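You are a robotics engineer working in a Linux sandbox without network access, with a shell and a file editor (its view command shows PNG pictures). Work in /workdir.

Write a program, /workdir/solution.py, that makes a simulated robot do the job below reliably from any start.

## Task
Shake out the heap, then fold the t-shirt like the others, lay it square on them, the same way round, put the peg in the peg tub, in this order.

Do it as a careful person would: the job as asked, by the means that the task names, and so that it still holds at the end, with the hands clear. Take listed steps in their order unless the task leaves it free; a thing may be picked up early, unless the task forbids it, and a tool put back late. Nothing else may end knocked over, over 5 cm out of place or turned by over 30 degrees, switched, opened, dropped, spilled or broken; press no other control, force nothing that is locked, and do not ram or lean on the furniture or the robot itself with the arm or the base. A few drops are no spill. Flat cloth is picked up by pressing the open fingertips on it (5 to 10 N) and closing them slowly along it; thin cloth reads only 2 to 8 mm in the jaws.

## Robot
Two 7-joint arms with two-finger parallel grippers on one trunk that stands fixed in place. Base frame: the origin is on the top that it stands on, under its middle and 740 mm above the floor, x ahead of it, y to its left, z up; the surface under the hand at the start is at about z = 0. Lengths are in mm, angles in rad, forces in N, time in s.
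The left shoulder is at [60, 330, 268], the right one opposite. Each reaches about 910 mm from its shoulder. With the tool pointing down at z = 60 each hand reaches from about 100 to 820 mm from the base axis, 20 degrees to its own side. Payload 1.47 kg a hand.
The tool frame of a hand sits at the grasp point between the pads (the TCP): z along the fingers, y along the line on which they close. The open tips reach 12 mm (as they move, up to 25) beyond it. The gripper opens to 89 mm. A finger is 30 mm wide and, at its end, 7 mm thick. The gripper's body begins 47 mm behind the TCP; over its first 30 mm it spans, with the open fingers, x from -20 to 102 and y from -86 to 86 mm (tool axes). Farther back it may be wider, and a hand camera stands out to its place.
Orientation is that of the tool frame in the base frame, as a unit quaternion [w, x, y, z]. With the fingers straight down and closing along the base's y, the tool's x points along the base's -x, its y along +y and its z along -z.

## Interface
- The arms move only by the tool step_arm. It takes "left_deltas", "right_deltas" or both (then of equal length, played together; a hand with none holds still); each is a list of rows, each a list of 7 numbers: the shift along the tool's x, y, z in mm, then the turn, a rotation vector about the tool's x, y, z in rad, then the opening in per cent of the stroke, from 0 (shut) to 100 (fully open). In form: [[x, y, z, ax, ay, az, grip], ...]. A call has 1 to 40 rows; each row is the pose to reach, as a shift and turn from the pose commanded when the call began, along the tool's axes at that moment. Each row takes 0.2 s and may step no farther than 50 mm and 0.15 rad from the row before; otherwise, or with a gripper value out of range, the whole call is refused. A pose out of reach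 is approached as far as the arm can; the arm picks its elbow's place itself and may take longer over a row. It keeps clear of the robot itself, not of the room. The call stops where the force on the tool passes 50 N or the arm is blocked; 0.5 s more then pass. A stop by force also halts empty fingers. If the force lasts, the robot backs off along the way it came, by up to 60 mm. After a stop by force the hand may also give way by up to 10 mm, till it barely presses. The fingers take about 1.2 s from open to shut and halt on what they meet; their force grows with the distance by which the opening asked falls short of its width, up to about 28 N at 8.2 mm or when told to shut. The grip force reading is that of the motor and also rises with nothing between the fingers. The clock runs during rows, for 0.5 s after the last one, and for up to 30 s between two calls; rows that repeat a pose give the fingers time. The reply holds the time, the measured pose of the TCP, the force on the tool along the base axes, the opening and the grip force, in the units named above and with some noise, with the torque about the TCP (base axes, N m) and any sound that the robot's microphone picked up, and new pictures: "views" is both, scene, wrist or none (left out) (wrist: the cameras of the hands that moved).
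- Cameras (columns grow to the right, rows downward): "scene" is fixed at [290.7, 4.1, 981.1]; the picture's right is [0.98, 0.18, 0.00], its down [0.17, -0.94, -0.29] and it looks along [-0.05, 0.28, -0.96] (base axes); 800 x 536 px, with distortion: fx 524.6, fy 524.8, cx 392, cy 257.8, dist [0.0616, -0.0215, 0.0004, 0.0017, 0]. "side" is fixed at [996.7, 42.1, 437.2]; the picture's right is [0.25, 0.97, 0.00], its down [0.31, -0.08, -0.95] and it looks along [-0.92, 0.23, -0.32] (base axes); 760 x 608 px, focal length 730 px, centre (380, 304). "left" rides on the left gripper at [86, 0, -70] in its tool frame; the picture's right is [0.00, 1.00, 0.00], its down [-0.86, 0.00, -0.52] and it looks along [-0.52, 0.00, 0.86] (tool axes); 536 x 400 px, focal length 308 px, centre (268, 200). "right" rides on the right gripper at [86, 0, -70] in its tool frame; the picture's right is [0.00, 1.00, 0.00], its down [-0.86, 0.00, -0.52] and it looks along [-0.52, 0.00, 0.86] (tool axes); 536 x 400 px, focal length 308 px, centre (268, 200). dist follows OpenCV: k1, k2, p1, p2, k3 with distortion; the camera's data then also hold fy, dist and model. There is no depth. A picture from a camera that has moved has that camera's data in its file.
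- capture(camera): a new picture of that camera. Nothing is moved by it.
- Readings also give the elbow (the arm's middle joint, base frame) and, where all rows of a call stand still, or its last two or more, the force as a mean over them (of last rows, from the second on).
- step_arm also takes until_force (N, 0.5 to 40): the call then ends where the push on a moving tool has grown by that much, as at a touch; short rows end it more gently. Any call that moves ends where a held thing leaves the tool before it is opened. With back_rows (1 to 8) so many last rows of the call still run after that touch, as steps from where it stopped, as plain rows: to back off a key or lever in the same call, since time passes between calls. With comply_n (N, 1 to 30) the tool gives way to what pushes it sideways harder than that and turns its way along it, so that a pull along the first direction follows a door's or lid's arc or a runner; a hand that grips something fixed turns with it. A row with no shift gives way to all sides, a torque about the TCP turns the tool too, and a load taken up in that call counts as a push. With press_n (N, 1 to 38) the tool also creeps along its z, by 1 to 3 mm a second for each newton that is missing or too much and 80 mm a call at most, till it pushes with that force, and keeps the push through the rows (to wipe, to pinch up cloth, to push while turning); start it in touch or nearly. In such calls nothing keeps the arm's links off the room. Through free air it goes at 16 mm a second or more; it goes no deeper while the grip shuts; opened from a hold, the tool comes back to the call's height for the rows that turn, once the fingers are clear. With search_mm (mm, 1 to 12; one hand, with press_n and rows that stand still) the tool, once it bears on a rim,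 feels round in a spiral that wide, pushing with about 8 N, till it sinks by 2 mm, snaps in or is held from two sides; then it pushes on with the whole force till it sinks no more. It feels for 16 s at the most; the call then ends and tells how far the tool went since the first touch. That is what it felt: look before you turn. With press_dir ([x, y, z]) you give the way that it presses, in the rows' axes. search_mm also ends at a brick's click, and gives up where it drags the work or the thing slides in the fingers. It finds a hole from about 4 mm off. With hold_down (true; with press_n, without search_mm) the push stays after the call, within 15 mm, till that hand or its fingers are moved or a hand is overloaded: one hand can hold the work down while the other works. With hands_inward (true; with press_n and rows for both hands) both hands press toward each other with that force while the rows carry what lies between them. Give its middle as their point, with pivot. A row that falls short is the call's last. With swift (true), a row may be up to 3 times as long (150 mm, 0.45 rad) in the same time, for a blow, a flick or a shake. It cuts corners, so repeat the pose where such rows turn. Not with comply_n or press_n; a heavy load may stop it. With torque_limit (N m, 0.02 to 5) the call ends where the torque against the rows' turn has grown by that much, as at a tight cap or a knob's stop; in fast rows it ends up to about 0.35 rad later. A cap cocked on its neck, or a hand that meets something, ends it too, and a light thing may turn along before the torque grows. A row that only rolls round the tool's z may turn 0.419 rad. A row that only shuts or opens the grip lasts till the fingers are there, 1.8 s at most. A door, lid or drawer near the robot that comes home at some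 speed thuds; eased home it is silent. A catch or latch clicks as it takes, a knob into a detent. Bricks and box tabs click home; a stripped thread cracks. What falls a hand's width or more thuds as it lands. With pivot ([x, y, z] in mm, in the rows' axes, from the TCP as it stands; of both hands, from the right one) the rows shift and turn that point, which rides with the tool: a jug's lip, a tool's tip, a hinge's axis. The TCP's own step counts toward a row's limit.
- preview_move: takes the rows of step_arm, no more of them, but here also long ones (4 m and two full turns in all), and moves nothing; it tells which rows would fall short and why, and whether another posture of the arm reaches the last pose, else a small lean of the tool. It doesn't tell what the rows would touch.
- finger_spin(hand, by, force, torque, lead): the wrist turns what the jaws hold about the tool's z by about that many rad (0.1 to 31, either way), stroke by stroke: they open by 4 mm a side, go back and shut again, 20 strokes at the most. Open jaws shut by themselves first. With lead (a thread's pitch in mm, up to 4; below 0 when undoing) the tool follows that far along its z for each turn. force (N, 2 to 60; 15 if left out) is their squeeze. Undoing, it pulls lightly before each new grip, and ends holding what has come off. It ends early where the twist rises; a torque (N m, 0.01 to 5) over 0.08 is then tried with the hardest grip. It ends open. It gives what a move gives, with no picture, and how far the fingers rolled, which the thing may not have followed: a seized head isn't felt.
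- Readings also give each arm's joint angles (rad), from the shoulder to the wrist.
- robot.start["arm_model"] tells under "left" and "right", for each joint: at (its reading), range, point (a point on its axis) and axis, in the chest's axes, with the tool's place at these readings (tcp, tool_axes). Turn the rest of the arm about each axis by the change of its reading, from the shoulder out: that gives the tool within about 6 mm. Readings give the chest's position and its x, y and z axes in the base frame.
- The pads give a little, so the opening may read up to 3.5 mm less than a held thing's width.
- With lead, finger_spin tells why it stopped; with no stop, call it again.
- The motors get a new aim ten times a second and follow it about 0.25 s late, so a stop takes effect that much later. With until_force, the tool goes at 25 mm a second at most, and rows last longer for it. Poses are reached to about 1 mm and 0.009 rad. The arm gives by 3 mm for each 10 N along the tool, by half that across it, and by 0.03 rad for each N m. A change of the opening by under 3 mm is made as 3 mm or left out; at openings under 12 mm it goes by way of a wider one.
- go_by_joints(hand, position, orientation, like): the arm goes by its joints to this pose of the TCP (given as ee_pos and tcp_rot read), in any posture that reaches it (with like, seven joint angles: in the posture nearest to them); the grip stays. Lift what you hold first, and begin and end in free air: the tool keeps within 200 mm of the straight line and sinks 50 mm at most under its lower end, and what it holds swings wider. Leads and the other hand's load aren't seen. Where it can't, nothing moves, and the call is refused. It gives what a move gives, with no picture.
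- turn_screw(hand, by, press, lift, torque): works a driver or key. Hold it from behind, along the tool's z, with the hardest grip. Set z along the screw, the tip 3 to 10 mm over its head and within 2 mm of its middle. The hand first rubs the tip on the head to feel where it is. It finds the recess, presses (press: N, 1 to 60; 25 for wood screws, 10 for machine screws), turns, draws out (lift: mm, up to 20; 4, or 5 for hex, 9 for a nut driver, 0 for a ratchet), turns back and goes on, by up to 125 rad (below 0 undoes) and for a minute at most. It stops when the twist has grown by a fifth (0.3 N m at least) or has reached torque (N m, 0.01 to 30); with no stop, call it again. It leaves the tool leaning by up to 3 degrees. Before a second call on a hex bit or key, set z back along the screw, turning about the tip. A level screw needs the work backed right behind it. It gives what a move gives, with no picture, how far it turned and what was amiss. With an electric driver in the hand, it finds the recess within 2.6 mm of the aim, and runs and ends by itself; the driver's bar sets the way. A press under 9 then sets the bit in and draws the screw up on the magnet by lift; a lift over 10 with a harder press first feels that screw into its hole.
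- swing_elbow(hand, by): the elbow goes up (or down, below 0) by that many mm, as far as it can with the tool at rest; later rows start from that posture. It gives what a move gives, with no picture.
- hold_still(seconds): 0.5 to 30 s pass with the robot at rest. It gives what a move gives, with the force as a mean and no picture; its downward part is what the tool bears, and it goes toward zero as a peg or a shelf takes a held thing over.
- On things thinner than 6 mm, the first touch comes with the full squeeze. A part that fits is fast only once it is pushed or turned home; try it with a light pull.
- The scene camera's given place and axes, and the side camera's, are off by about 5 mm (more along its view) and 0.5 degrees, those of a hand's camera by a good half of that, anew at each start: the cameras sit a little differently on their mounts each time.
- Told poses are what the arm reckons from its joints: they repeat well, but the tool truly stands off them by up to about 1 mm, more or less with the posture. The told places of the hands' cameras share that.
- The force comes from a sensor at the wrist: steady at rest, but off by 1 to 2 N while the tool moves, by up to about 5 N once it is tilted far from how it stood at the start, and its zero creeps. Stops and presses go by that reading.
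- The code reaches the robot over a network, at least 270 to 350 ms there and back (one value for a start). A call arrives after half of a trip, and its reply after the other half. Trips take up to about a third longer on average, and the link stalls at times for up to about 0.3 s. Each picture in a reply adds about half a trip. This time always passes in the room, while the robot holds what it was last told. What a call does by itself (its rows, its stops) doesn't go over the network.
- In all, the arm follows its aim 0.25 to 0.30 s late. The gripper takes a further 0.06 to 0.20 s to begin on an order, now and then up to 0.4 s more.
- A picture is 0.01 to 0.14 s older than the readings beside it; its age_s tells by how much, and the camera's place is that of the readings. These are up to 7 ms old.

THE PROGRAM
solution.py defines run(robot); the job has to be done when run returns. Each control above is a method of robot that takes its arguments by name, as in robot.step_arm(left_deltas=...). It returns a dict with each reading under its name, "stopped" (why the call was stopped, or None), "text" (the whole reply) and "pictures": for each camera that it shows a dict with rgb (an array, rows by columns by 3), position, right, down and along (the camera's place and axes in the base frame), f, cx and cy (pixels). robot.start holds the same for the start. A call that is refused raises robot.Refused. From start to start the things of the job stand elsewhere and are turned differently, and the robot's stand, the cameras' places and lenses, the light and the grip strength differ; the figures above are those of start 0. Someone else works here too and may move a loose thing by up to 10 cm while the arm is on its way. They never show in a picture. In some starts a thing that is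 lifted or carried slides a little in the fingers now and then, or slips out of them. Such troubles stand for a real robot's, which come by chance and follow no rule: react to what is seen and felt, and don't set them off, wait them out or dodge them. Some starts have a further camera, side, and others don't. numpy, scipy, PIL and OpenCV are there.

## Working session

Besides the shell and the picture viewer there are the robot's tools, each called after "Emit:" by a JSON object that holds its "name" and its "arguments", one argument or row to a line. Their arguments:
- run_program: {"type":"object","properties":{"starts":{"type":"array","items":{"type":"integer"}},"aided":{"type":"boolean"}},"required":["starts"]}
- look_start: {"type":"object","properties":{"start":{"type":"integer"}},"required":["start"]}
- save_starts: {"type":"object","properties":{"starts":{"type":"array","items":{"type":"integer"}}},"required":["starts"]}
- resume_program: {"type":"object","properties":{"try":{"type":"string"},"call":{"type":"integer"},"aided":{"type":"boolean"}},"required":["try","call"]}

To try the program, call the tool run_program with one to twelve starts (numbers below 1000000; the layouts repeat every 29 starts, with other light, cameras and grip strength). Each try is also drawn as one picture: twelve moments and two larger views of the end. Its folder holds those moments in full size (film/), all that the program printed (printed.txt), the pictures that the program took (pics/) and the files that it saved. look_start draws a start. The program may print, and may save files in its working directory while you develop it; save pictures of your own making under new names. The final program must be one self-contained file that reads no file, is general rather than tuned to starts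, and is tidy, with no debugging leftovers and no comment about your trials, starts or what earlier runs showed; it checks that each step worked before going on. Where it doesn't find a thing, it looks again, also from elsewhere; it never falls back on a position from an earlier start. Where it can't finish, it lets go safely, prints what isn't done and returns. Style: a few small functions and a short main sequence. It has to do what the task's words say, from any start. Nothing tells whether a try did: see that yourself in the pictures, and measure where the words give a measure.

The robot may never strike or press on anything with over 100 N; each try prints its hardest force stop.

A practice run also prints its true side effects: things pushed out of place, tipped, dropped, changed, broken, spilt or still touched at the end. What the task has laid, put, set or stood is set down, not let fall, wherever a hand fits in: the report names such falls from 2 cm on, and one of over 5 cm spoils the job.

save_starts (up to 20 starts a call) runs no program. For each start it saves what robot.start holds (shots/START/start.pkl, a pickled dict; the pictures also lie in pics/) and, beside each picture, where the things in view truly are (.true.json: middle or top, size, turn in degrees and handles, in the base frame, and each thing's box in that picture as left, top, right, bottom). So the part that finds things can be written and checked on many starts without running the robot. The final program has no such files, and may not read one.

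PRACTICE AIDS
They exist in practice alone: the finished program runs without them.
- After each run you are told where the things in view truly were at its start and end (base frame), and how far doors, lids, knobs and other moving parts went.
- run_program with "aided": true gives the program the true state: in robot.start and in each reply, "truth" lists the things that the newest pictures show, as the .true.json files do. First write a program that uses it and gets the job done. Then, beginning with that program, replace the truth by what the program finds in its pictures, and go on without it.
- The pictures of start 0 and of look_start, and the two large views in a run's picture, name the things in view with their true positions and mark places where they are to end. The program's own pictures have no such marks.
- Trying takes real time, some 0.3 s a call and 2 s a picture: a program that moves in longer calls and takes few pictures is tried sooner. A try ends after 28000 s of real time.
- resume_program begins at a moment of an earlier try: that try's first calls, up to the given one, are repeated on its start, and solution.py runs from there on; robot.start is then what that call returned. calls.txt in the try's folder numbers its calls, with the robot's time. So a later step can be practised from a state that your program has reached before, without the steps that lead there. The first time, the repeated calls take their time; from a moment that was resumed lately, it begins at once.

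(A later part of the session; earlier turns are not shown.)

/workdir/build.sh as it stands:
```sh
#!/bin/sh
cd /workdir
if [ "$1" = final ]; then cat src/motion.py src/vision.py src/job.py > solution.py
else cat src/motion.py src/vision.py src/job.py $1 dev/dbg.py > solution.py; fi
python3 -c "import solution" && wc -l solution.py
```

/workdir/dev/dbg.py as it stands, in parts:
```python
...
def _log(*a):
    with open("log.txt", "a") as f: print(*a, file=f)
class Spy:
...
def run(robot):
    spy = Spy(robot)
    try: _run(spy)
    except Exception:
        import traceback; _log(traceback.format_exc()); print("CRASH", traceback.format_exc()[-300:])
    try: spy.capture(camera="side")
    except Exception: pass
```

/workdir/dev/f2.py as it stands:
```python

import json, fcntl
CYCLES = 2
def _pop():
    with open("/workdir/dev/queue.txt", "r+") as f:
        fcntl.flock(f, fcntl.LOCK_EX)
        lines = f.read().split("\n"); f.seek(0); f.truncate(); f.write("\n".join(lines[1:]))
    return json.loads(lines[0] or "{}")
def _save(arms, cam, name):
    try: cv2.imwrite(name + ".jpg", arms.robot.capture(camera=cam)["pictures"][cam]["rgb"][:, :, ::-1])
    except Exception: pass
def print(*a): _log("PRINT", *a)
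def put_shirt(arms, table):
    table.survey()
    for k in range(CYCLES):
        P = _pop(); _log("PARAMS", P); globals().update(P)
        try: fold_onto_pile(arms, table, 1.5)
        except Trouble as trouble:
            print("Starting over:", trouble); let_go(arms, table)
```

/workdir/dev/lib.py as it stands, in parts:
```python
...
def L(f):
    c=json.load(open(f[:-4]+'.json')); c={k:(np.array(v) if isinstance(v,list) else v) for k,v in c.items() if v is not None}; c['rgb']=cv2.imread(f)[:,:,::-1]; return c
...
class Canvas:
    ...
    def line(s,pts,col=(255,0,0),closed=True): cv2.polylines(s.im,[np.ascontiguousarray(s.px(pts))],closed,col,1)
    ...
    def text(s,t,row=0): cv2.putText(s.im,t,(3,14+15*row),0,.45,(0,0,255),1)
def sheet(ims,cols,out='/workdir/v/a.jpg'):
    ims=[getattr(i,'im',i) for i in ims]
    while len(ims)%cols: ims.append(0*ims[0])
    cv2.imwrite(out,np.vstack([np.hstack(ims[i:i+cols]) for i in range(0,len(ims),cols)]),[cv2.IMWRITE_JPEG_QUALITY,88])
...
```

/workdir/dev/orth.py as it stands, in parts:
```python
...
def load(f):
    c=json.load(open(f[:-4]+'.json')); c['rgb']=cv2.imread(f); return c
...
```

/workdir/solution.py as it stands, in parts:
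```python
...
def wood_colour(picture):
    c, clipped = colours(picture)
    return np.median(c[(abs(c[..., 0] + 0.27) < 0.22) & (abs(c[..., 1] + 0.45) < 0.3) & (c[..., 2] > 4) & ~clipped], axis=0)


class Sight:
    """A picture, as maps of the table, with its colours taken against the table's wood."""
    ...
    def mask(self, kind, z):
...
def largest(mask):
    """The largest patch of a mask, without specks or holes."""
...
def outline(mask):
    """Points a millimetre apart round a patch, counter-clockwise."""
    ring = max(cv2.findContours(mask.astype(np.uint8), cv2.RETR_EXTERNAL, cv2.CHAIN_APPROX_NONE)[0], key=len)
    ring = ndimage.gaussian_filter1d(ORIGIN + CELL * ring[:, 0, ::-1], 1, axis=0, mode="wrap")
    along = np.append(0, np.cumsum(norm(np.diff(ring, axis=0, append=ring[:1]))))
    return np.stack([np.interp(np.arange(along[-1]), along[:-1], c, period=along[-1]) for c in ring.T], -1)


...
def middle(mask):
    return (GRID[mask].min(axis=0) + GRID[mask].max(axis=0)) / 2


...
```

```bash
cd /workdir && cat src/vision.py
```

```text
# ---------------------------------------------------------------- pictures

CELL = 1.5
ORIGIN = np.array([-120.0, -720.0])
GRID = ORIGIN + CELL * np.moveaxis(np.mgrid[:630, :960], 0, -1)


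def cells(xy):
    """Indices into a map of the table."""
    index = np.round((xy - ORIGIN) / CELL).astype(int)
    return tuple(np.moveaxis(np.clip(index, 0, np.array(GRID.shape[:2]) - 1), -1, 0))


def colours(picture):
    """Per pixel: green against red, blue against green and brightness, as logarithms; and where red is clipped."""
    r, g, b = np.moveaxis(np.log(cv2.GaussianBlur(picture["rgb"].astype(np.float32), (0, 0), 0.6) + 4), -1, 0)
    return np.dstack([g - r, b - g, (r + g + b) / 3]), r > np.log(250)


def wood_colour(picture):
    c, clipped = colours(picture)
    return np.median(c[(abs(c[..., 0] + 0.27) < 0.22) & (abs(c[..., 1] + 0.45) < 0.3) & (c[..., 2] > 4) & ~clipped], axis=0)


class Sight:
    """A picture, as maps of the table, with its colours taken against the table's wood."""

    def __init__(self, picture, wood):
        c, clipped = colours(picture)
        self.picture, self.colours = picture, (c - wood).astype(np.float32)
        self.colours[clipped] = np.minimum(self.colours[clipped], (0.025, 0.1, np.inf))

    def at(self, xy, z):
        """The colours seen at these places of the plane at height z; NaN outside the picture."""
        c = self.picture
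        ray = np.dstack([xy, np.full(xy.shape[:2], z)]) - c["position"]
        depth = np.maximum(ray @ c["along"], 1)
        x, y = ray @ c["right"] / depth, ray @ c["down"] / depth
        k1, k2, p1, p2, k3 = c.get("dist", np.zeros(5))
        r2 = np.minimum(x * x + y * y, 1.5)
        gain = 1 + r2 * (k1 + r2 * (k2 + r2 * k3))
        u = c["cx"] - 0.5 + c["f"] * (x * gain + 2 * p1 * x * y + p2 * (r2 + 2 * x * x))
        v = c["cy"] - 0.5 + c.get("fy", c["f"]) * (y * gain + 2 * p2 * x * y + p1 * (r2 + 2 * y * y))
        return cv2.remap(self.colours, u.astype(np.float32), v.astype(np.float32), cv2.INTER_LINEAR,
                         borderValue=(np.nan,) * 3)

    def mask(self, kind, z):
        a, b, light = np.moveaxis(self.at(GRID, z), -1, 0)
        yellow = 1.6 * a - b
        return {"table": (abs(a) < 0.3) & (yellow > -0.1) & (b < 0.15) & (light > -1.3),
                "shirt": (abs(a) < 0.3) & (yellow > 0.14),
                "pile": (a > 0.38) & (b > 0.12) & (light > -1.3),
                "tub": (a > 0.45) & (b < 0.1),
                "peg": (a < -0.15) & (yellow < -0.35)}[kind]


def largest(mask):
    """The largest patch of a mask, without specks or holes."""
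    mask = cv2.morphologyEx(mask.astype(np.uint8), cv2.MORPH_OPEN, np.ones((3, 3)))
    labels, count = ndimage.label(cv2.morphologyEx(mask, cv2.MORPH_CLOSE, np.ones((7, 7))))
    if not count:
        return labels > 0
    return ndimage.binary_fill_holes(labels == 1 + np.argmax(np.bincount(labels.ravel())[1:]))


def area(mask):
    return mask.sum() * CELL ** 2


def outline(mask):
    """Points a millimetre apart round a patch, counter-clockwise."""
    ring = max(cv2.findContours(mask.astype(np.uint8), cv2.RETR_EXTERNAL, cv2.CHAIN_APPROX_NONE)[0], key=len)
    ring = ndimage.gaussian_filter1d(ORIGIN + CELL * ring[:, 0, ::-1], 1, axis=0, mode="wrap")
    along = np.append(0, np.cumsum(norm(np.diff(ring, axis=0, append=ring[:1]))))
    return np.stack([np.interp(np.arange(along[-1]), along[:-1], c, period=along[-1]) for c in ring.T], -1)


def turning(ring, reach):
    """How sharply the outline turns at each point, between chords of that length."""
    ahead, behind = (np.roll(ring, -reach, 0) - ring) @ [1, 1j], (ring - np.roll(ring, reach, 0)) @ [1, 1j]
    return np.angle(ahead / behind)


def corners(ring, reach):
    turn = turning(ring, reach)
    return np.flatnonzero((turn == ndimage.maximum_filter1d(turn, 25, mode="wrap")) & (turn > 0.5))


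def middle(mask):
    return (GRID[mask].min(axis=0) + GRID[mask].max(axis=0)) / 2


def deepest(mask):
    return GRID.reshape(-1, 2)[ndimage.distance_transform_edt(mask).argmax()]


def rectangle(mask):
    """The frame and the size of the rectangle that a patch fills, by its straight sides."""
    ring = outline(mask)
    angle = np.angle(np.sum(((np.roll(ring, -20, 0) - ring) @ [1, 1j]) ** 4)) / 4
    low, high = np.percentile(Frame((0, 0), angle).local(ring), [4, 96], axis=0)
    return Frame(Frame((0, 0), angle).world((low + high) / 2), angle), high - low


def untidiness(mask, frame, size):
    """How far a patch's edges are from this rectangle's, how far a part sticks out, and the share left empty."""
    ring = frame.local(outline(mask))
    low, high = np.percentile(ring, [4, 96], axis=0)
    return (max(abs(low + size / 2).max(), abs(high - size / 2).max()), max((ring - high).max(), (low - ring).max()),
            1 - area(mask) / np.prod(high - low))


def neckline(sight, collar, z):
    """How clearly the low arc of a front neckline shows; the frame points inward from the collar's edge."""
    light = np.nan_to_num(sight.at(collar.world(np.moveaxis(np.mgrid[:90, -70:71], 0, -1)), z)[..., 2])
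    dark = np.clip(ndimage.gaussian_filter(light, 4) - ndimage.gaussian_filter(light, 1), -0.04, 0.04) / 0.04
    t = np.linspace(-0.9, 0.9, 25)
    return max(ndimage.map_coordinates(dark, [depth - bow * (1 - np.cos(t)), 70 + shift + 42 * np.sin(t)], order=1).mean()
               for depth in range(36, 68) for shift in range(-15, 16, 3) for bow in (30, 45, 60))


def folded_shirt(sight, mask, z):
    """A folded shirt's frame (pointing away from its collar), length and width, and how well the collar shows."""
    frame, size = rectangle(mask)
    ways = [(frame.turned(k * np.pi / 2), np.roll(size, k)) for k in range(4)]
    shows = [neckline(sight, way.moved((-size[0] / 2, 0)), z) for way, size in ways]
    return (*ways[int(np.argmax(shows))], max(shows))


def find_hem(mask):
    """The two corners of the hem (the body lies to the left of them), or None."""
    ring = outline(mask)
    skew, found = abs(turning(ring, 45) - np.pi / 2), corners(ring, 14)
    best, hem = 42, None
    for i in found:
        for j in found:
            edge = np.roll(ring, -i, 0)[:(j - i) % len(ring) + 1]
            span = norm(edge[-1] - edge[0])
            bulge = abs(Frame(edge[0], angle_of(edge[-1] - edge[0])).local(edge)[:, 1]).max()
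            cost = bulge + abs(span - BODY_WIDTH) / 3 + 30 * min(skew[i], skew[j]) + 10 * max(skew[i], skew[j])
            if cost < best and abs(span - BODY_WIDTH) < 45:
                best, hem = cost, ring[[i, j]]
    return hem if area(mask) > BODY_WIDTH * BODY_LENGTH / 2 else None


def edges(frame, mask, stations):
    """Where a patch ends to the right and to the left of the frame's axis, at each station along it."""
    u, v = frame.local(GRID[mask]).T
    cuts = [v[abs(u - s) < 2] for s in stations]
    return np.array([(c.min(), c.max()) if len(c) else (0, 0) for c in cuts], float)


def body_frame(mask, rough):
    """From the middle of the hem along the middle of the body."""
    stations = np.arange(25, 165, 10)
    slope, shift = np.polyfit(stations, edges(rough, mask, stations).mean(axis=1), 1)
    frame = rough.moved((0, shift)).turned(np.arctan(slope))
    u, v = frame.local(GRID[mask]).T
    return frame.moved((np.percentile(u[abs(v) < 30], 0.3) if (abs(v) < 30).any() else 0, 0))


def tip_pairs(masks):
    """Pairs of the cloth's corners that lie on the table, the sharpest and farthest apart first."""
    ring = outline(largest(np.sum(masks, axis=0) >= len(masks) - 1))
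    votes = [(np.clip(turning(r, 8), 0, 1.4) * (norm(ring[:, None] - r) < 7)).max(axis=1) for r in map(outline, masks)]
    sharp = ndimage.gaussian_filter1d(np.sort(votes, axis=0)[1:].mean(axis=0), 3, mode="wrap")
    found = corners(ring, 12)
    pairs = [(norm(ring[i] - ring[j]) + 60 * (sharp[i] + sharp[j]), i, j) for i in found for j in found if i < j]
    return [ring[[i, j]] for _, i, j in sorted(pairs, reverse=True)]


def inside_corner(mask, corner, depth):
    """The place that deep in the cloth from one of its corners."""
    near = GRID[mask][norm(GRID[mask] - corner) < 35]
    return corner + depth * unit(angle_of(near.mean(axis=0) - corner)) if len(near) else corner
```

```bash
cd /workdir && cat src/job.py
```

```text
# ---------------------------------------------------------------- the table

#          height of its outline, least area, camera height for a good look
THINGS = {"shirt": (3, 9000, 540), "pile": (38, 17000, 360), "tub": (48, 7500, 360), "peg": (10, 550, 360)}


class Table:
    """Where the things were last seen and where there is room."""

    def __init__(self, arms):
        self.arms, self.wood, self.seen, self.top = arms, {}, {}, None

    def sight(self, camera):
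        picture = self.arms.robot.capture(camera=camera)["pictures"][camera]
        if camera not in self.wood:
            self.wood[camera] = wood_colour(picture)
        return Sight(picture, self.wood[camera])

    def view(self, hand, p):
        self.arms.travel({hand: p})
        return self.sight(hand)

    def survey(self, x=370):
        """Looks over the whole table with both hands' cameras and the fixed one."""
        sights = []
        for hand in HANDS:
            self.arms.park(OTHER[hand])
            sights += [self.view(hand, view_pose(np.array([x, SIDE[hand] * y]), 520, SIDE[hand] * np.pi / 2)) for y in (150, 430)]
        sights.append(self.sight("scene"))
        self.top = ndimage.binary_opening(np.any([s.mask("table", 0) for s in sights], axis=0), iterations=4)
        for kind, (z, least, _) in THINGS.items():
            mask = max((largest(s.mask(kind, z)) for s in sights), key=area)
            if area(mask) > least / 2:
                self.seen[kind] = mask

    def look(self, xy, height, offset=(0.0, 0.0)):
        """A picture from above xy; slanted only where no arm gets there."""
        def cost(way):
            camera = way[0][:2] + rotation(way[0]).apply(CAMERA - [0, 0, TIP])[:2]
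            wrist = way[0][:2] + WRIST * way[0][4:6]
            return 0.3 * norm(camera - xy - offset) + max(190 - wrist[0], 0) + max(abs(wrist[1]) - 450, 0)
        hand, way = self.arms.choose([[view_pose(xy, height, a, offset - slant * height * unit(a))]
                                      for a in np.arange(-10, 11) * np.pi / 8 for slant in (0, 0.2, 0.4)], cost)
        return self.view(hand, way[0])

    def find(self, kind, z=None, height=None):
        """A picture with the thing in its middle, and the thing's patch on the table."""
        z, least, height = z or THINGS[kind][0], THINGS[kind][1], height or THINGS[kind][2]
        for attempt in range(5):
            if kind not in self.seen:
                self.survey(370 + 30 * attempt)
                continue
            aim = middle(self.seen.pop(kind))
            sight = self.look(aim, height)
            mask = largest(sight.mask(kind, z))
            if area(mask) > least / 3:
                self.seen[kind] = mask
                if area(mask) > least and norm(middle(mask) - aim) < 35:
                    return sight, mask
        raise Trouble(f"the {kind} was not found")

    def expect(self, kind, xy):
        self.seen[kind] = norm(GRID - xy) < 80

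    def gap(self):
        """A map of the distance to the nearest thing but the shirt."""
        things = np.any([np.zeros_like(self.top)] + [self.seen[kind] for kind in self.seen.keys() - {"shirt"}], axis=0)
        return CELL * (ndimage.distance_transform_edt(~things) - ndimage.distance_transform_edt(things))

    def room(self):
        """A map of how well cloth would lie there; below zero off the table or against a thing."""
        edge = CELL * (ndimage.distance_transform_edt(self.top) - ndimage.distance_transform_edt(~self.top))
        gap = self.gap()
        return np.min([edge, gap - 25, (gap - 15) / 3], axis=0)

    def place_for(self, shape, direction):
        """Where to end a lay, as a frame along the drag, so that the half outline given lies clear and in reach."""
        half = np.concatenate([np.linspace(a, b, 5) for a, b in zip(shape, shape[1:])])
        covered = np.concatenate([half * [1, k] for k in np.linspace(-1, 1, 7)])
        ends = np.moveaxis(np.mgrid[160:700:8, -160:280:8], 0, -1).reshape(-1, 1, 2)
        room, options = self.room(), []
        for turn in np.linspace(-0.45, 0.45, 7):
            frame = Frame((0, 0), direction + turn)
            clear = np.minimum(room[cells(ends + frame.world(covered))], 20)
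            cost = 12 * abs(turn) - clear.min(axis=1) - 4 * clear.mean(axis=1) + 0.03 * abs(ends[:, 0, 1])
            for hand in HANDS:
                side = SIDE[hand] * np.cos(direction) * BODY_WIDTH / 2
                places = ends + frame.world([(0, side), (half[:, 0].min(), side)])
                far = norm(places - SHOULDER[hand])
                cost += (0.0008 * np.maximum(280 - far, 0) ** 2 + 0.15 * np.maximum(far - 560, 0)
                         + 0.5 * np.maximum(150 - places[..., 0], 0)).sum(axis=1)
            options.append((cost.min(), Frame(ends[cost.argmin(), 0], frame.angle)))
        return min(options, key=lambda option: option[0])[1]


# ---------------------------------------------------------------- shaking out

# Half outlines of the laid shirt, from where the hands end: held by its hem, and by other corners
BY_HEM = np.array([(18, 0), (18, 126), (-165, 126), (-168, 165), (-232, 192), (-270, 105), (-310, 45), (-310, 0)])
BY_TIPS = np.array([(5, 0), (5, 190), (-45, 170), (-50, 130), (-255, 135), (-255, 0)])


def both(frame, along, z, span, lean=0.0):
    """Both hands side by side across the frame's axis, with their cameras outward."""
    across = wrap(frame.angle, np.pi) + np.pi / 2
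    return {h: pose(frame.world((along, 0)) + SIDE[h] * span / 2 * unit(across), z,
                    across - np.pi * (h == "right"), 0, lean * frame.axes[0]) for h in HANDS}


def in_turn(*steps):
    return {h: [step[h] for step in steps] for h in steps[0]}


def pinch_poses(points):
    """A pinch for each hand at two points, closing across the line between them."""
    right, left = sorted(points, key=lambda xy: xy[1])
    across = angle_of(left - right)
    return {"left": pose(left, 0, across, 40), "right": pose(right, 0, across - np.pi, 40)}


def spread(arms, table, points, shape, direction):
    """Lifts the shirt at two points, pulls it taut, shakes it and drags it flat; gives the places of letting go."""
    end, length = table.place_for(shape, direction), 22 - shape[:, 0].min()
    poses = pinch_poses(points)
    if not arms.pinch(poses):
        raise Trouble("a corner was not caught")
    aloft, high, span = end.moved((-0.45 * length, 0)), length + 100, norm(points[0] - points[1]) - 10
    lifted = {h: changed(p, (0, 0, 110), 0) for h, p in poses.items()}
    arms.go(in_turn(lifted, both(aloft, 0, high, span)), rest=1)
    arms.move(in_turn(both(aloft, 0, high, SLEEVE_SPAN)), step=4, until_force=1.6)
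    span = norm(arms.now("left")[:2] - arms.now("right")[:2]) - 6
    if not arms.holding(*HANDS):
        raise Trouble("the shirt slipped out of a hand")
    arms.go(in_turn(both(aloft, 0, high, span - 15)))
    beats = [(30, 60), (30, 60), (-30, -50), (-30, -50)] * 2 + [(0, 0)] * 3
    arms.play(in_turn(*[{h: changed(arms.now(h), (dx, 0, dz)) for h in HANDS} for dx, dz in beats]), swift=True)
    lean = 0.4 * max(np.cos(end.angle), 0)
    last = both(end, 0, 15, min(span, SLEEVE_SPAN - 55))
    arms.go(in_turn(both(aloft, 0, high, span)), rest=2)
    arms.go(in_turn(both(end, 20 - length, length + 40, span, lean), both(end, -length, length, span, lean),
                    both(end, -70, 85, span), last), step=35)
    arms.release(*HANDS, sweep=(*35 * end.axes[0], -7) if shape is BY_HEM else (0, 0, 0))
    return np.array([p[:2] for p in last.values()])


def slide(arms, start, end, top):
    """Presses the open fingers lightly on the cloth and takes it along the table from one frame to another."""
    turn = wrap(end.angle - start.angle)
    turns = (turn, turn - 2 * np.pi * np.sign(turn))
    hand, (first, last) = arms.choose([[pose(start.origin, 0, h, 100), pose(end.origin, 0, h + t, 100)]
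                                       for h in headings(start.angle + np.pi / 2) for t in turns])
    arms.travel({hand: changed(first, (0, 0, 160))})
    arms.go({hand: [changed(first, (0, 0, top))]})
    arms.move({hand: [changed(first, (0, 0, -12))]}, step=8, until_force=2)
    arms.move({hand: [changed(last, (0, 0, arms.now(hand)[2]))]}, step=15, press_n=4)
    arms.go({hand: [changed(arms.now(hand), (0, 0, 150))]})


def choose_tips(table, mask, used):
    """Two corners to lift a crumpled shirt by, other than those just let go."""
    centre = middle(mask)
    height = max(400, 1.6 * np.ptp(GRID[mask], axis=0).max())
    masks = [largest(table.look(centre, min(height, 540), 130 * unit(a)).mask("shirt", 3)) for a in np.arange(4) * np.pi / 2]
    masks = [m for m in masks if area(m) > 0.6 * area(mask)]
    for pair in tip_pairs(masks if len(masks) > 2 else [mask] * 2):
        if norm(pair[0] - pair[1]) > 165 and not (norm(pair[:, None] - used).min(axis=1) < 90).all():
            return [inside_corner(mask, tip, 17) for tip in pair]
    raise Trouble("no corners to take the shirt by")


def is_flat(body, mask):
    u, v = body.local(GRID[mask]).T
    width = np.diff(edges(body, mask, np.arange(30, 160, 20))).min()
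    return (width > BODY_WIDTH - 15 and u.max() > BODY_LENGTH - 18 and min(v.max(), -v.min()) > BODY_WIDTH / 2 + 22
            and abs(np.cos(body.angle)) > 0.8)


def front_is_up(sight, body, mask):
    """Of a shirt with its top turned over, the flap shows the other side; with no flap to see, it is a guess."""
    length = body.local(GRID[mask])[:, 0].max()
    if length > BODY_LENGTH - 25:
        return neckline(sight, body.moved((length, 0)).turned(np.pi), 4) > 0.55
    return not any(neckline(sight, body.moved((u, 0)), 8) > 0.8 for u in np.arange(60, length - 80, 25))


def bring_clear(arms, table, mask, crowded):
    """Takes the shirt toward the free middle of the table, away from the crowded place."""
    start, centre = deepest(mask), table.place_for(BY_TIPS, 0.0).world((-125, 0))
    if table.gap()[cells(start)] < 40:
        hand, (p,) = arms.choose([[pose(start, 0, h, 50)] for h in headings(0.0)])
        if arms.pinch({hand: p}, thickness=PILE_HEIGHT + 12):
            arms.go({hand: [changed(p, (0, 0, 380), 0)]})
        let_go(arms, table)
    else:
        end = start + centre - middle(mask) + 40 * unit(angle_of(centre - crowded))
        slide(arms, Frame(start, 0), Frame(end, 0), 60)
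    table.expect("shirt", centre)


def shake_out(arms, table):
    """Ends with the shirt flat on its front; gives the frame of its body and its patch."""
    used = np.zeros((1, 2))
    for _ in range(12):
        sight, mask = table.find("shirt")
        hem, gap = find_hem(mask), table.gap()
        try:
            if middle(mask)[0] < 200 or gap[cells(deepest(mask))] < 40:
                bring_clear(arms, table, mask, middle(mask))
                continue
            if hem is None:
                points, shape, direction = choose_tips(table, mask, used), BY_TIPS, 0.0
            else:
                edge = Frame(hem.mean(axis=0), angle_of(hem[1] - hem[0]) + np.pi / 2)
                body = body_frame(mask, edge)
                front = front_is_up(sight, body, mask)
                if len(used) > 1 and is_flat(body, mask) and gap[mask].min() > 22 and not front:
                    return body, mask
                points, shape = hem + np.array([(10, -5), (10, 5)]) @ edge.axes, BY_HEM
                direction = 0.0 if front == (np.cos(edge.angle) > 0) else np.pi
            tightest = min(points, key=lambda xy: gap[cells(xy)])
            if gap[cells(tightest)] < 40:
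                bring_clear(arms, table, mask, tightest)
            else:
                used = spread(arms, table, points, shape, direction)
        except Trouble as trouble:
            print("Trying again:", trouble)
            let_go(arms, table)
    raise Trouble("the shirt would not lie flat")


def let_go(arms, table):
    """Lays whatever hangs from the hands on the free part of the table and takes them away."""
    holding = [h for h in HANDS if arms.holding(h)]
    for hand in set(HANDS) - set(holding):
        if arms.now(hand)[2] < 100:
            arms.release(hand)
        arms.park(hand)
    if holding and max(arms.now(h)[2] for h in holding) > 40:
        end = table.place_for(BY_TIPS, 0.0)
        span = norm(arms.now("left")[:2] - arms.now("right")[:2]) * (len(holding) - 1)
        ways = in_turn(both(end, -240, 340, span), both(end, -50, 25, span))
        arms.move({h: ways[h] for h in holding})
    if holding:
        arms.release(*holding)


# ---------------------------------------------------------------- folding

def headings(closing):
    """All the headings at which the fingers close along that direction."""
    return wrap(closing, np.pi) + np.pi * np.arange(-1.5, 2)


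def arch(start, end, low):
    """Shares of the way, places along it and heights at which an edge goes over without dragging the rest."""
    return [(k, start + (end - start) * k, (0.45 * abs(end - start) + 8) * (1 - abs(2 * k - 1) ** 1.5) + low * k)
            for k in np.linspace(0, 1, 9)]


def turn_over(arms, ways, opening, direction):
    """Pinches the cloth at the first poses, takes it through the others and strokes its end flat."""
    for _ in range(3):
        if arms.pinch({h: changed(way[0], grip=opening) for h, way in ways.items()}):
            arms.move({h: way[1:] for h, way in ways.items()}, step=25)
            return arms.release(*ways, opening=24, sweep=(*25 * direction, 0))
        arms.release(*ways, opening=opening)
    raise Trouble("an edge was not caught")


def fold_in(arms, edge, depth):
    """Folds an edge over with one hand, along a line that deep in the cloth; the frame points inward."""
    hand, way = arms.choose([[pose(edge.world((s, 0)), z, heading, 0, 0.5 * k * edge.axes[0])
                              for k, s, z in arch(8, 2 * depth - 17, 18)] for heading in headings(edge.angle)])
    turn_over(arms, {hand: way}, 30, edge.axes[0])


HEM_DEPTH, HALF = 53, 72


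def fold_sides(arms, table, body, mask):
    """Folds in each side, hem corner first, then sleeve; gives the strip's frame and patch."""
    for side in (1, -1):
        for at_hem in (True, False):
            u, v = body.local(GRID[mask]).T * [[1], [side]]
            station = 35 if at_hem else u[(u > 150) & (v > v[u > 150].max() - 40)].mean()
            edge = v[abs(u - station) < 8].max()
            depth = HEM_DEPTH if at_hem else edge - HALF
            fold_in(arms, body.moved((station, side * edge)).turned(-side * np.pi / 2), depth)
            mask = table.find("shirt", z=8)[1]
    return body_frame(mask, body), mask


def fold_in_half(arms, table, body, mask):
    """Takes the hem up to the collar with both hands."""
    length, span = body.local(GRID[mask])[:, 0].max(), np.ptp(edges(body, mask, [15])) - 44
    lean = 0.5 * max(np.cos(body.angle), 0)
    turn_over(arms, in_turn(*[both(body, s, z, span, k * lean) for k, s, z in arch(10, length - 37, 28)]), 38, body.axes[0])
    return find_packet(table, body.moved((0.75 * length, 0)).turned(np.pi))


def find_packet(table, rough, z=22):
    """The folded shirt's frame, pointing to its fold as the rough one does, and its length and width."""
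    table.expect("shirt", rough.origin)
    frame, size = rectangle(table.find("shirt", z=z, height=380 + z)[1])
    turns = int(np.round(wrap(rough.angle - frame.angle) / (np.pi / 2)))
    return frame.turned(turns * np.pi / 2), np.roll(size, turns)


def check(what, mask, frame, size, limits):
    if (np.array(untidiness(mask, frame, size)) > limits).any():
        raise Trouble(f"{what} is not neat")


# ---------------------------------------------------------------- onto the pile

# A hanging packet is laid down through these places: along it from its middle, and above the surface
LAYING = ((-88, 195), (-88, 165), (-68, 130), (-40, 97), (-10, 67), (24, 39), (56, 15), (69, 7))


def flip_onto(arms, packet, size, target, height):
    """Lifts the packet by its fold with both hands and lays it down turned over, collar up."""
    span = size[1] - 50
    lift = [both(packet, size[0] / 2 - back, z, span) for back, z in ((10, 0), (30, 85), (110, 225))]
    lay = [both(target, s, height + z, span, 0.7 if height else 0.4) for s, z in LAYING]
    if not arms.pinch({h: changed(p, grip=50) for h, p in lift[0].items()}, thickness=4):
        raise Trouble("the folded shirt was not caught")
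    arms.go(in_turn(*lift[1:], lay[0]), step=30, rest=3)
    arms.go(in_turn(*lay[1:]), step=20)
    arms.release(*HANDS)


def drag_up(arms, packet, size, pile):
    """Draws the packet by its fold from the table before the pile up onto it, with one hand."""
    start = pile.local(packet.origin)[0] + size[0] / 2
    steps = ((start - 5, 50, 0.1), (start + 15, 100, 0.3), (-25, 100, 0.5), (25, 70, 0.6), (68, 48, 0.6))
    hand, way = arms.choose([[pose(packet.world((size[0] / 2 - 10, 0)), 0, heading, 0)]
                             + [pose(pile.world((s, 0)), z, heading + wrap(pile.angle - packet.angle), 0, lean * pile.axes[0])
                                for s, z, lean in steps] for heading in headings(packet.angle)])
    if not arms.pinch({hand: changed(way[0], grip=50)}, thickness=4):
        raise Trouble("the folded shirt was not caught")
    arms.go({hand: way[1:]}, step=15)
    arms.release(hand)


def stack(arms, table, packet, size):
    """Lays the packet on the pile, collar up and the same way round."""
    if np.cos(packet.angle) > 0:
        turned = Frame(packet.world((120, 0)), np.pi)
        slide(arms, packet, turned, 20)
        packet, size = find_packet(table, turned)
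    pile, pile_size, _ = folded_shirt(*table.find("pile"), PILE_HEIGHT)
    if max(norm(pile.origin - shoulder) for shoulder in SHOULDER.values()) < 800:
        flip_onto(arms, packet, size, pile, PILE_HEIGHT)
    else:
        flip_onto(arms, packet, size, Frame(packet.origin, 0.0), 0)
        before = pile.moved((-(size[0] + pile_size[0]) / 2 - 50, 0))
        slide(arms, find_packet(table, Frame(packet.origin, 0.0))[0], before, 20)
        drag_up(arms, *find_packet(table, before), pile)
    return pile


def fold_onto_pile(arms, table, slack):
    """One go at the shirt; slack widens the limits of the checks on the way."""
    body, mask = shake_out(arms, table)
    strip, mask = fold_sides(arms, table, body, mask)
    check("the strip", mask, strip.moved((BODY_LENGTH / 2 - 5, 0)), np.array([BODY_LENGTH - 15, 152]), slack * STRIP_LIMITS)
    packet, size = fold_in_half(arms, table, strip, mask)
    check("the packet", table.seen["shirt"], packet, np.array([168, 156]), slack * PACKET_LIMITS)
    pile = stack(arms, table, packet, size)
    table.expect("shirt", pile.origin)
    sight, mask = table.find("shirt", z=PILE_HEIGHT + 15, height=430)
    laid, _, collar = folded_shirt(sight, mask, PILE_HEIGHT + 22)
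    check("the shirt on the pile", mask, pile, FOLDED, PILE_LIMITS)
    if collar < COLLAR or abs(wrap(laid.angle - pile.angle)) > 0.2:
        raise Trouble("the collar is not on top, like the others")


STRIP_LIMITS, PACKET_LIMITS, PILE_LIMITS, COLLAR = np.array([25, 20, 0.2]), np.array([20, 20, 0.2]), np.array([25, 15, 0.15]), 0.4


def put_shirt(arms, table):
    table.survey()
    for slack in (1, 1, 1.2, 1.5):
        try:
            return fold_onto_pile(arms, table, slack)
        except Trouble as trouble:
            print("Starting over:", trouble)
            let_go(arms, table)
    fold_onto_pile(arms, table, np.inf)


# ---------------------------------------------------------------- the peg

def crosswise(mask):
    """The frame across the middle of a long patch."""
    points = GRID[mask] - GRID[mask].mean(axis=0)
    return Frame(GRID[mask].mean(axis=0), angle_of(np.linalg.svd(points, full_matrices=False)[2][1]))


def carry_peg(arms, table, peg, tub):
    hand, (grasp, lower) = arms.choose([[pose(peg.origin, 2, h, 55), pose(tub.origin, 6, h + wrap(tub.angle - h, np.pi / 2), 0)]
                                        for h in headings(peg.angle)])
    arms.travel({hand: changed(grasp, (0, 0, 160))})
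    arms.go({hand: [changed(grasp, (0, 0, 100)), changed(grasp, (0, 0, 35))]}, rest=2)
    if area(table.sight(hand).mask("peg", 10) & (abs(peg.local(GRID)) < (16, 45)).all(axis=-1)) < 600:
        raise Trouble("the peg is no longer where it was")
    arms.move({hand: [changed(grasp, (0, 0, 24)), grasp]}, step=8, until_force=8)
    arms.move({hand: [changed(arms.now(hand), grip=0)]}, rest=2)
    if not 10 < arms.width(hand) < 26:
        raise Trouble("the peg was not caught")
    arms.go({hand: [changed(grasp, (0, 0, 66), 0), changed(lower, (0, 0, 62))]}, step=30)
    arms.move({hand: [lower]}, step=8, until_force=4)
    arms.release(hand, opening=38)


def put_peg(arms, table):
    for _ in range(6):
        sight, mask = table.find("tub")
        tub, peg = rectangle(mask)[0], largest(sight.mask("peg", 10))
        if area(peg) > 400 and abs(tub.local(GRID[peg])).max() < 56:
            return
        try:
            carry_peg(arms, table, crosswise(table.find("peg")[1]), tub)
        except Trouble as trouble:
            print("Trying again:", trouble)
            for hand in HANDS:
                if arms.holding(hand):
                    arms.move({hand: [changed(arms.now(hand), (0, 0, 2 - arms.now(hand)[2]))]}, step=8, until_force=4)
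                if arms.now(hand)[2] < 100:
                    arms.release(hand, opening=55)
    raise Trouble("the peg is not in its tub")


def run(robot):
    arms = Arms(robot)
    table = Table(arms)
    for step, task in ((put_shirt, "folding the t-shirt onto the pile"), (put_peg, "putting the peg in its tub")):
        try:
            step(arms, table)
        except (Trouble, robot.Refused) as trouble:
            print(f"Not done: {task} ({trouble})")
            let_go(arms, table)
    arms.park(*HANDS)
```

```bash
cd /workdir && python3 - <<'E'
s=open('dev/dbg.py').read()
s=s.replace('''    with open("log.txt", "a") as f: print(*a, file=f)''','''    with open("log.txt", "a") as f: f.write(" ".join(map(str, a)) + "\\n")''')
s=s.replace('''print("CRASH", traceback.format_exc()[-300:])''','''__import__("sys").stdout.write("CRASH " + traceback.format_exc()[-200:] + "\\n")''')
open('dev/dbg.py','w').write(s)
E
cat dev/queue.txt | head -30; ./build.sh dev/f2.py; python3 -m pyflakes solution.py 2>&1 | head; cat dev/lib.py; cat dev/fin.py; cat dev/cal.py; cat dev/over.json | head -c 600; ls runs | tail -12
```

```text
{"HEM_DEPTH": 53, "HALF": 72}
{"HEM_DEPTH": 60, "HALF": 72}
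{"HEM_DEPTH": 53, "HALF": 72}
{"HEM_DEPTH": 60, "HALF": 72}
{"HEM_DEPTH": 53, "HALF": 72}
{"HEM_DEPTH": 60, "HALF": 72}
{"HEM_DEPTH": 53, "HALF": 72}
{"HEM_DEPTH": 60, "HALF": 72}
{"HEM_DEPTH": 53, "HALF": 72}
{"HEM_DEPTH": 60, "HALF": 72}
{"HEM_DEPTH": 53, "HALF": 72}
{"HEM_DEPTH": 60, "HALF": 72}
{"HEM_DEPTH": 53, "HALF": 72}
{"HEM_DEPTH": 60, "HALF": 72}
{"HEM_DEPTH": 53, "HALF": 72}
{"HEM_DEPTH": 60, "HALF": 72}
{"HEM_DEPTH": 53, "HALF": 72}
{"HEM_DEPTH": 60, "HALF": 72}
{"HEM_DEPTH": 53, "HALF": 72}
{"HEM_DEPTH": 60, "HALF": 72}
{"HEM_DEPTH": 53, "HALF": 72}
{"HEM_DEPTH": 60, "HALF": 72}
{"HEM_DEPTH": 53, "HALF": 72}
{"HEM_DEPTH": 60, "HALF": 72}
{"HEM_DEPTH": 53, "HALF": 72}
{"HEM_DEPTH": 60, "HALF": 72}
{"HEM_DEPTH": 53, "HALF": 72}
{"HEM_DEPTH": 60, "HALF": 72}
{"HEM_DEPTH": 53, "HALF": 72}
{"HEM_DEPTH": 60, "HALF": 72}
950 solution.py
python3.13: No module named pyflakes
import pickle,glob,json,sys,re,os
for f in ('motion','vision','job'): exec(open(f'/workdir/src/{f}.py').read())
def P(f): return pickle.load(open(f,'rb'))
def L(f):
    c=json.load(open(f[:-4]+'.json')); c={k:(np.array(v) if isinstance(v,list) else v) for k,v in c.items() if v is not None}; c['rgb']=cv2.imread(f)[:,:,::-1]; return c
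def rgbmap(p,z=2,G=None):
    s=Sight(p,0); s.colours=p['rgb'][:,:,::-1].astype(np.float32); return np.nan_to_num(s.at(GRID if G is None else G,z)).astype(np.uint8)
class Canvas:
    def __init__(s,p,c,half,res=.8,z=2):
        s.c,s.half,s.res=np.array(c,float),half,res; n=int(2*half/res)
        G=s.c+half-res*np.moveaxis(np.mgrid[:n,:n],0,-1); s.im=rgbmap(p,z,G).copy()
    def px(s,xy): return np.round((s.c+s.half-np.asarray(xy))/s.res).astype(np.int32)[...,::-1]
    def line(s,pts,col=(255,0,0),closed=True): cv2.polylines(s.im,[np.ascontiguousarray(s.px(pts))],closed,col,1)
    def dot(s,xy,col=(0,0,255),t='',r=3): q=tuple(int(v) for v in s.px(xy)); cv2.circle(s.im,q,r,col,-1); cv2.putText(s.im,t,(q[0]+4,q[1]),0,.42,col,1)
    def text(s,t,row=0): cv2.putText(s.im,t,(3,14+15*row),0,.45,(0,0,255),1)
def sheet(ims,cols,out='/workdir/v/a.jpg'):
    ims=[getattr(i,'im',i) for i in ims]
    while len(ims)%cols: ims.append(0*ims[0])
    cv2.imwrite(out,np.vstack([np.hstack(ims[i:i+cols]) for i in range(0,len(ims),cols)]),[cv2.IMWRITE_JPEG_QUALITY,88])
def truth0(s):
    T={}
    for cam in ('scene','side','left','right'):
        for t in [v for v in json.load(open(f'/workdir/shots/{s%29}/pics/000_{cam}.true.json')).values() if isinstance(v,list)][0]:
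            if 'centre' in t: T[t['name']]=t
    return T
# fin.py RUN [starts]: per try: flat, strip, packet, on pile (+hang, oblique if W=1)
exec(open('/workdir/dev/lib.py').read())
PX=int(os.environ.get('H',196)); rows=[]
def fr(l): x,y,a=map(float,re.search(r'F\((.*?)\)',l).group(1).split(',')); return Frame((x,y),np.radians(a))
dirs=[f'/workdir/runs/{sys.argv[1]}_start{s}/' for s in sys.argv[2:]] or sorted(glob.glob(f'/workdir/runs/{sys.argv[1]}_start*/'),key=lambda d:int(d.split('start')[1][:-1]))
for d in dirs:
    r=d.split('start')[1][:-1]; lines=open(d+'log.txt').read().split('\n')
    caps=[l for l in lines if ' capture ' in l]
    fs=[f for f in sorted(glob.glob(d+'pics/*.png')) if not os.path.basename(f).startswith('000')][-len(caps):]
    k=-1; M={}; pend=False; par=''; lays=sum(l.startswith('>> spread') for l in lines)
    for l in lines:
        if l.startswith('PARAMS'): par=re.sub(r"[{}' ]",'',l[7:])
        if ' capture ' in l:
            k+=1
            if pend and 'side' not in l: M[3]=(k,pile.turned(np.pi),58,130); pend=False
        if l.startswith('<< shake_out'): body=fr(l); M[0]=(k,body.moved((170,0)),6,200)
        if l.startswith('<< fold_sides'): M[1]=(k,fr(l).moved((170,0)),8,200)
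        if l.startswith('<< fold_in_half'): M[2]=(k,fr(l).turned(np.pi),22,130)
        if l.startswith('<< stack'): pend=True; pile=fr(l)
    wood={c:wood_colour(L([f for f in fs if c in f][0])) for c in ('left','right')}; ims=[]; T=f"{r:>4} lays {lays} {par:12.12}"
    for j in range(4):
        if j not in M: ims.append(np.zeros((PX,PX,3),np.uint8)); continue
        k,F,z,half=M[j]; p=L(fs[k]); s=Sight(p,wood['left' if 'left' in fs[k] else 'right']); m=largest(s.mask('shirt',z)); S=2*half/PX
        q=F.local(GRID[m])
        if j==1: T+=f" strip w{np.diff(edges(F,m,np.array([12,100,170,240,290])-170))[:,0].round().astype(int)}"
        if j>1: T+=f" | u{q[:,0].min():.0f}..{q[:,0].max():.0f} v{q[:,1].min():.0f}..{q[:,1].max():.0f} a{area(m)/1000:.1f}"
        G=F.world(half-S*np.moveaxis(np.mgrid[:PX,:PX],0,-1)); im=rgbmap(p,z,G).copy()
        a,b=(89,81.5) if z>8 else (170,81)
        if j: cv2.rectangle(im,(int((half-b)/S),int((half-a)/S)),(int((half+b)/S),int((half+a)/S)),(255,0,0),1)
        cv2.putText(im,r,(3,14),0,.5,(0,0,255)); ims.append(im)
    tops=re.findall(r'top (\d+)',"\n".join(lines)); print(T,'top',tops[-1] if tops else '')
    if os.environ.get('W'):
        ims=ims[2:]
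        for n in ('hang','obl0','obl1','obl2'):
            im=cv2.imread(d+n+'.jpg')
            if im is None: im=np.zeros((PX,PX,3),np.uint8)
            elif n=='hang': im=im[180:608,0:428]
            else: im=im[40:330,123:413]
            ims.append(cv2.resize(im,(PX,PX),interpolation=cv2.INTER_AREA))
    rows+=ims
sheet(rows,6 if os.environ.get('W') else 8)
exec(open('/workdir/dev/lib.py').read())
def fr(l): x,y,a=map(float,re.search(r'F\((.*?)\)',l).group(1).split(',')); return Frame((x,y),np.radians(a))
st=np.array([12,50,100,150,200,240,280]); ims=[]
dirs=[f'/workdir/runs/{sys.argv[1]}_start{s}/' for s in sys.argv[2:]] or sorted(glob.glob(f'/workdir/runs/{sys.argv[1]}_start*/'),key=lambda d:int(d.split('start')[1][:-1]))
for d in dirs:
    r=d.split('start')[1][:-1]; lines=open(d+'log.txt').read().split('\n'); caps=[l for l in lines if ' capture ' in l]
    fs=[f for f in sorted(glob.glob(d+'pics/*.png')) if not os.path.basename(f).startswith('000')][-len(caps):]
    wood={c:wood_colour(L([f for f in fs if c in f][0])) for c in ('left','right')}
    k=-1; ks=[]; ops=[]
    for l in lines:
        if ' capture ' in l: k+=1
        if l.startswith('<< shake_out'): body=fr(l); ks=[]; ops=[]
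        if l.startswith('>> fold_in '): ks.append(k); ops.append((body.local(fr(l).origin),float(re.findall(r'\),([\d.-]+)',l)[0])))
        if l.startswith(('<< fold_sides','!! fold_sides')): ks.append(k); break
    if len(ks)<5: continue
    E=[]
    for k in ks:
        p=L(fs[k]); m=largest(Sight(p,wood['left' if 'left' in fs[k] else 'right']).mask('shirt',8)); E.append(edges(body,m,st))
        if os.environ.get('P'):
            S=400/200; im=rgbmap(p,8,body.world(np.moveaxis(np.mgrid[370:-30:-S,200:-200:-S],0,-1))).copy(); cv2.putText(im,r,(3,14),0,.5,(0,0,255)); ims.append(im)
    f=lambda v:' '.join(f'{x:4.0f}' for x in v); c=lambda e:e[1:3,0].mean()+128
    print(f"{r:>3} {'far ' if np.cos(body.angle)<0 else 'near'} L",f(E[2][:,1]-c(E[2])),"| W",f(np.diff(E[4])[:,0]),'| sleeves',*[f"({o[0]:.0f},{o[1]:.0f})d{dp:.0f}" for o,dp in ops[1::2]])
if ims: sheet(ims,int(os.environ.get('N',5)))
["/workdir/runs/025_start28/pics/039_left.png", "/workdir/runs/025_start14/pics/173_right.png", "/workdir/runs/022_start15/pics/005_right.png", "/workdir/runs/015_start15/pics/005_right.png", "/workdir/runs/019_start15/pics/005_right.png", "/workdir/runs/013_start15/pics/004_right.png", "/workdir/runs/025_start9/pics/031_left.png", "/workdir/runs/012_start15/pics/005_right.png", "/workdir/runs/019_start3/pics/005_right.png", "/workdir/runs/025_start18/pics/082_right.png", "/workdir/runs/022_start7/pics/146_right.png", "/workdir/runs/019_start7/pics/144_right.png", "/workdir/runs/025_start10/pi025_start27
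025_start28
025_start5
025_start9
026_start12
026_start13
026_start14
026_start21
026_start24
026_start25
026_start28
026_start5
```

```bash
cd /workdir && cat > dev/undef.py <<'E'
import sys, builtins, symtable, importlib.util
src=open('/workdir/solution.py').read()
top=symtable.symtable(src,'s','exec'); G={s.get_name() for s in top.get_symbols() if s.is_assigned() or s.is_imported() or s.is_namespace()}
used=set()
def walk(t):
    for s in t.get_symbols():
        if s.is_global() and s.is_referenced():
            used.add(s.get_name())
            if s.get_name() not in G and not hasattr(builtins,s.get_name()): print('undefined',t.get_name(),s.get_name())
        if t.get_type()=='function' and s.is_local() and s.is_assigned() and not s.is_referenced() and s.get_name()!='_' and not any(s.get_name() in [x.get_name() for x in c.get_symbols()] for c in t.get_children()): print('unused',t.get_name(),s.get_name())
    for c in t.get_children(): walk(c)
walk(top); print('never used:',G-used)
E
python3 dev/undef.py
cat > dev/ov.py <<'E'
exec(open('/workdir/dev/lib.py').read())
ims=[]
for f in json.load(open('/workdir/dev/over.json'))[:10]:
    cam='left' if 'left' in f else 'right'; d=os.path.dirname(f)
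    first=[g for g in sorted(glob.glob(d+f'/*{cam}.png')) if not os.path.basename(g).startswith('000')][0]
    p=L(f); s=Sight(p,wood_colour(L(first))); m=largest(s.mask('shirt',3))
    c=Canvas(p,middle(m) if m.any() else (300,0),260,res=1.75,z=3)
    if m.any(): c.line(outline(m))
    c.text(f[14:]); ims.append(c)
sheet(ims,5)
E
python3 dev/ov.py
```

```text
unused fitted_together push
unused rows place
unused rows back
unused play first
unused move line
unused move goal
unused move m
unused can_reach steps
unused pinch grips
unused release way
unused outline along
unused folded_shirt frame
unused folded_shirt size
unused edges u
unused edges v
unused tip_pairs sharp
unused both across
unused spread dx
unused spread dz
unused slide turns
unused choose_tips centre
unused choose_tips height
unused let_go ways
unused fold_in heading
unused fold_in_half span
unused fold_in_half lean
unused flip_onto span
unused drag_up steps
unused put_shirt k
never used: {'_save', '_LOG'}
```

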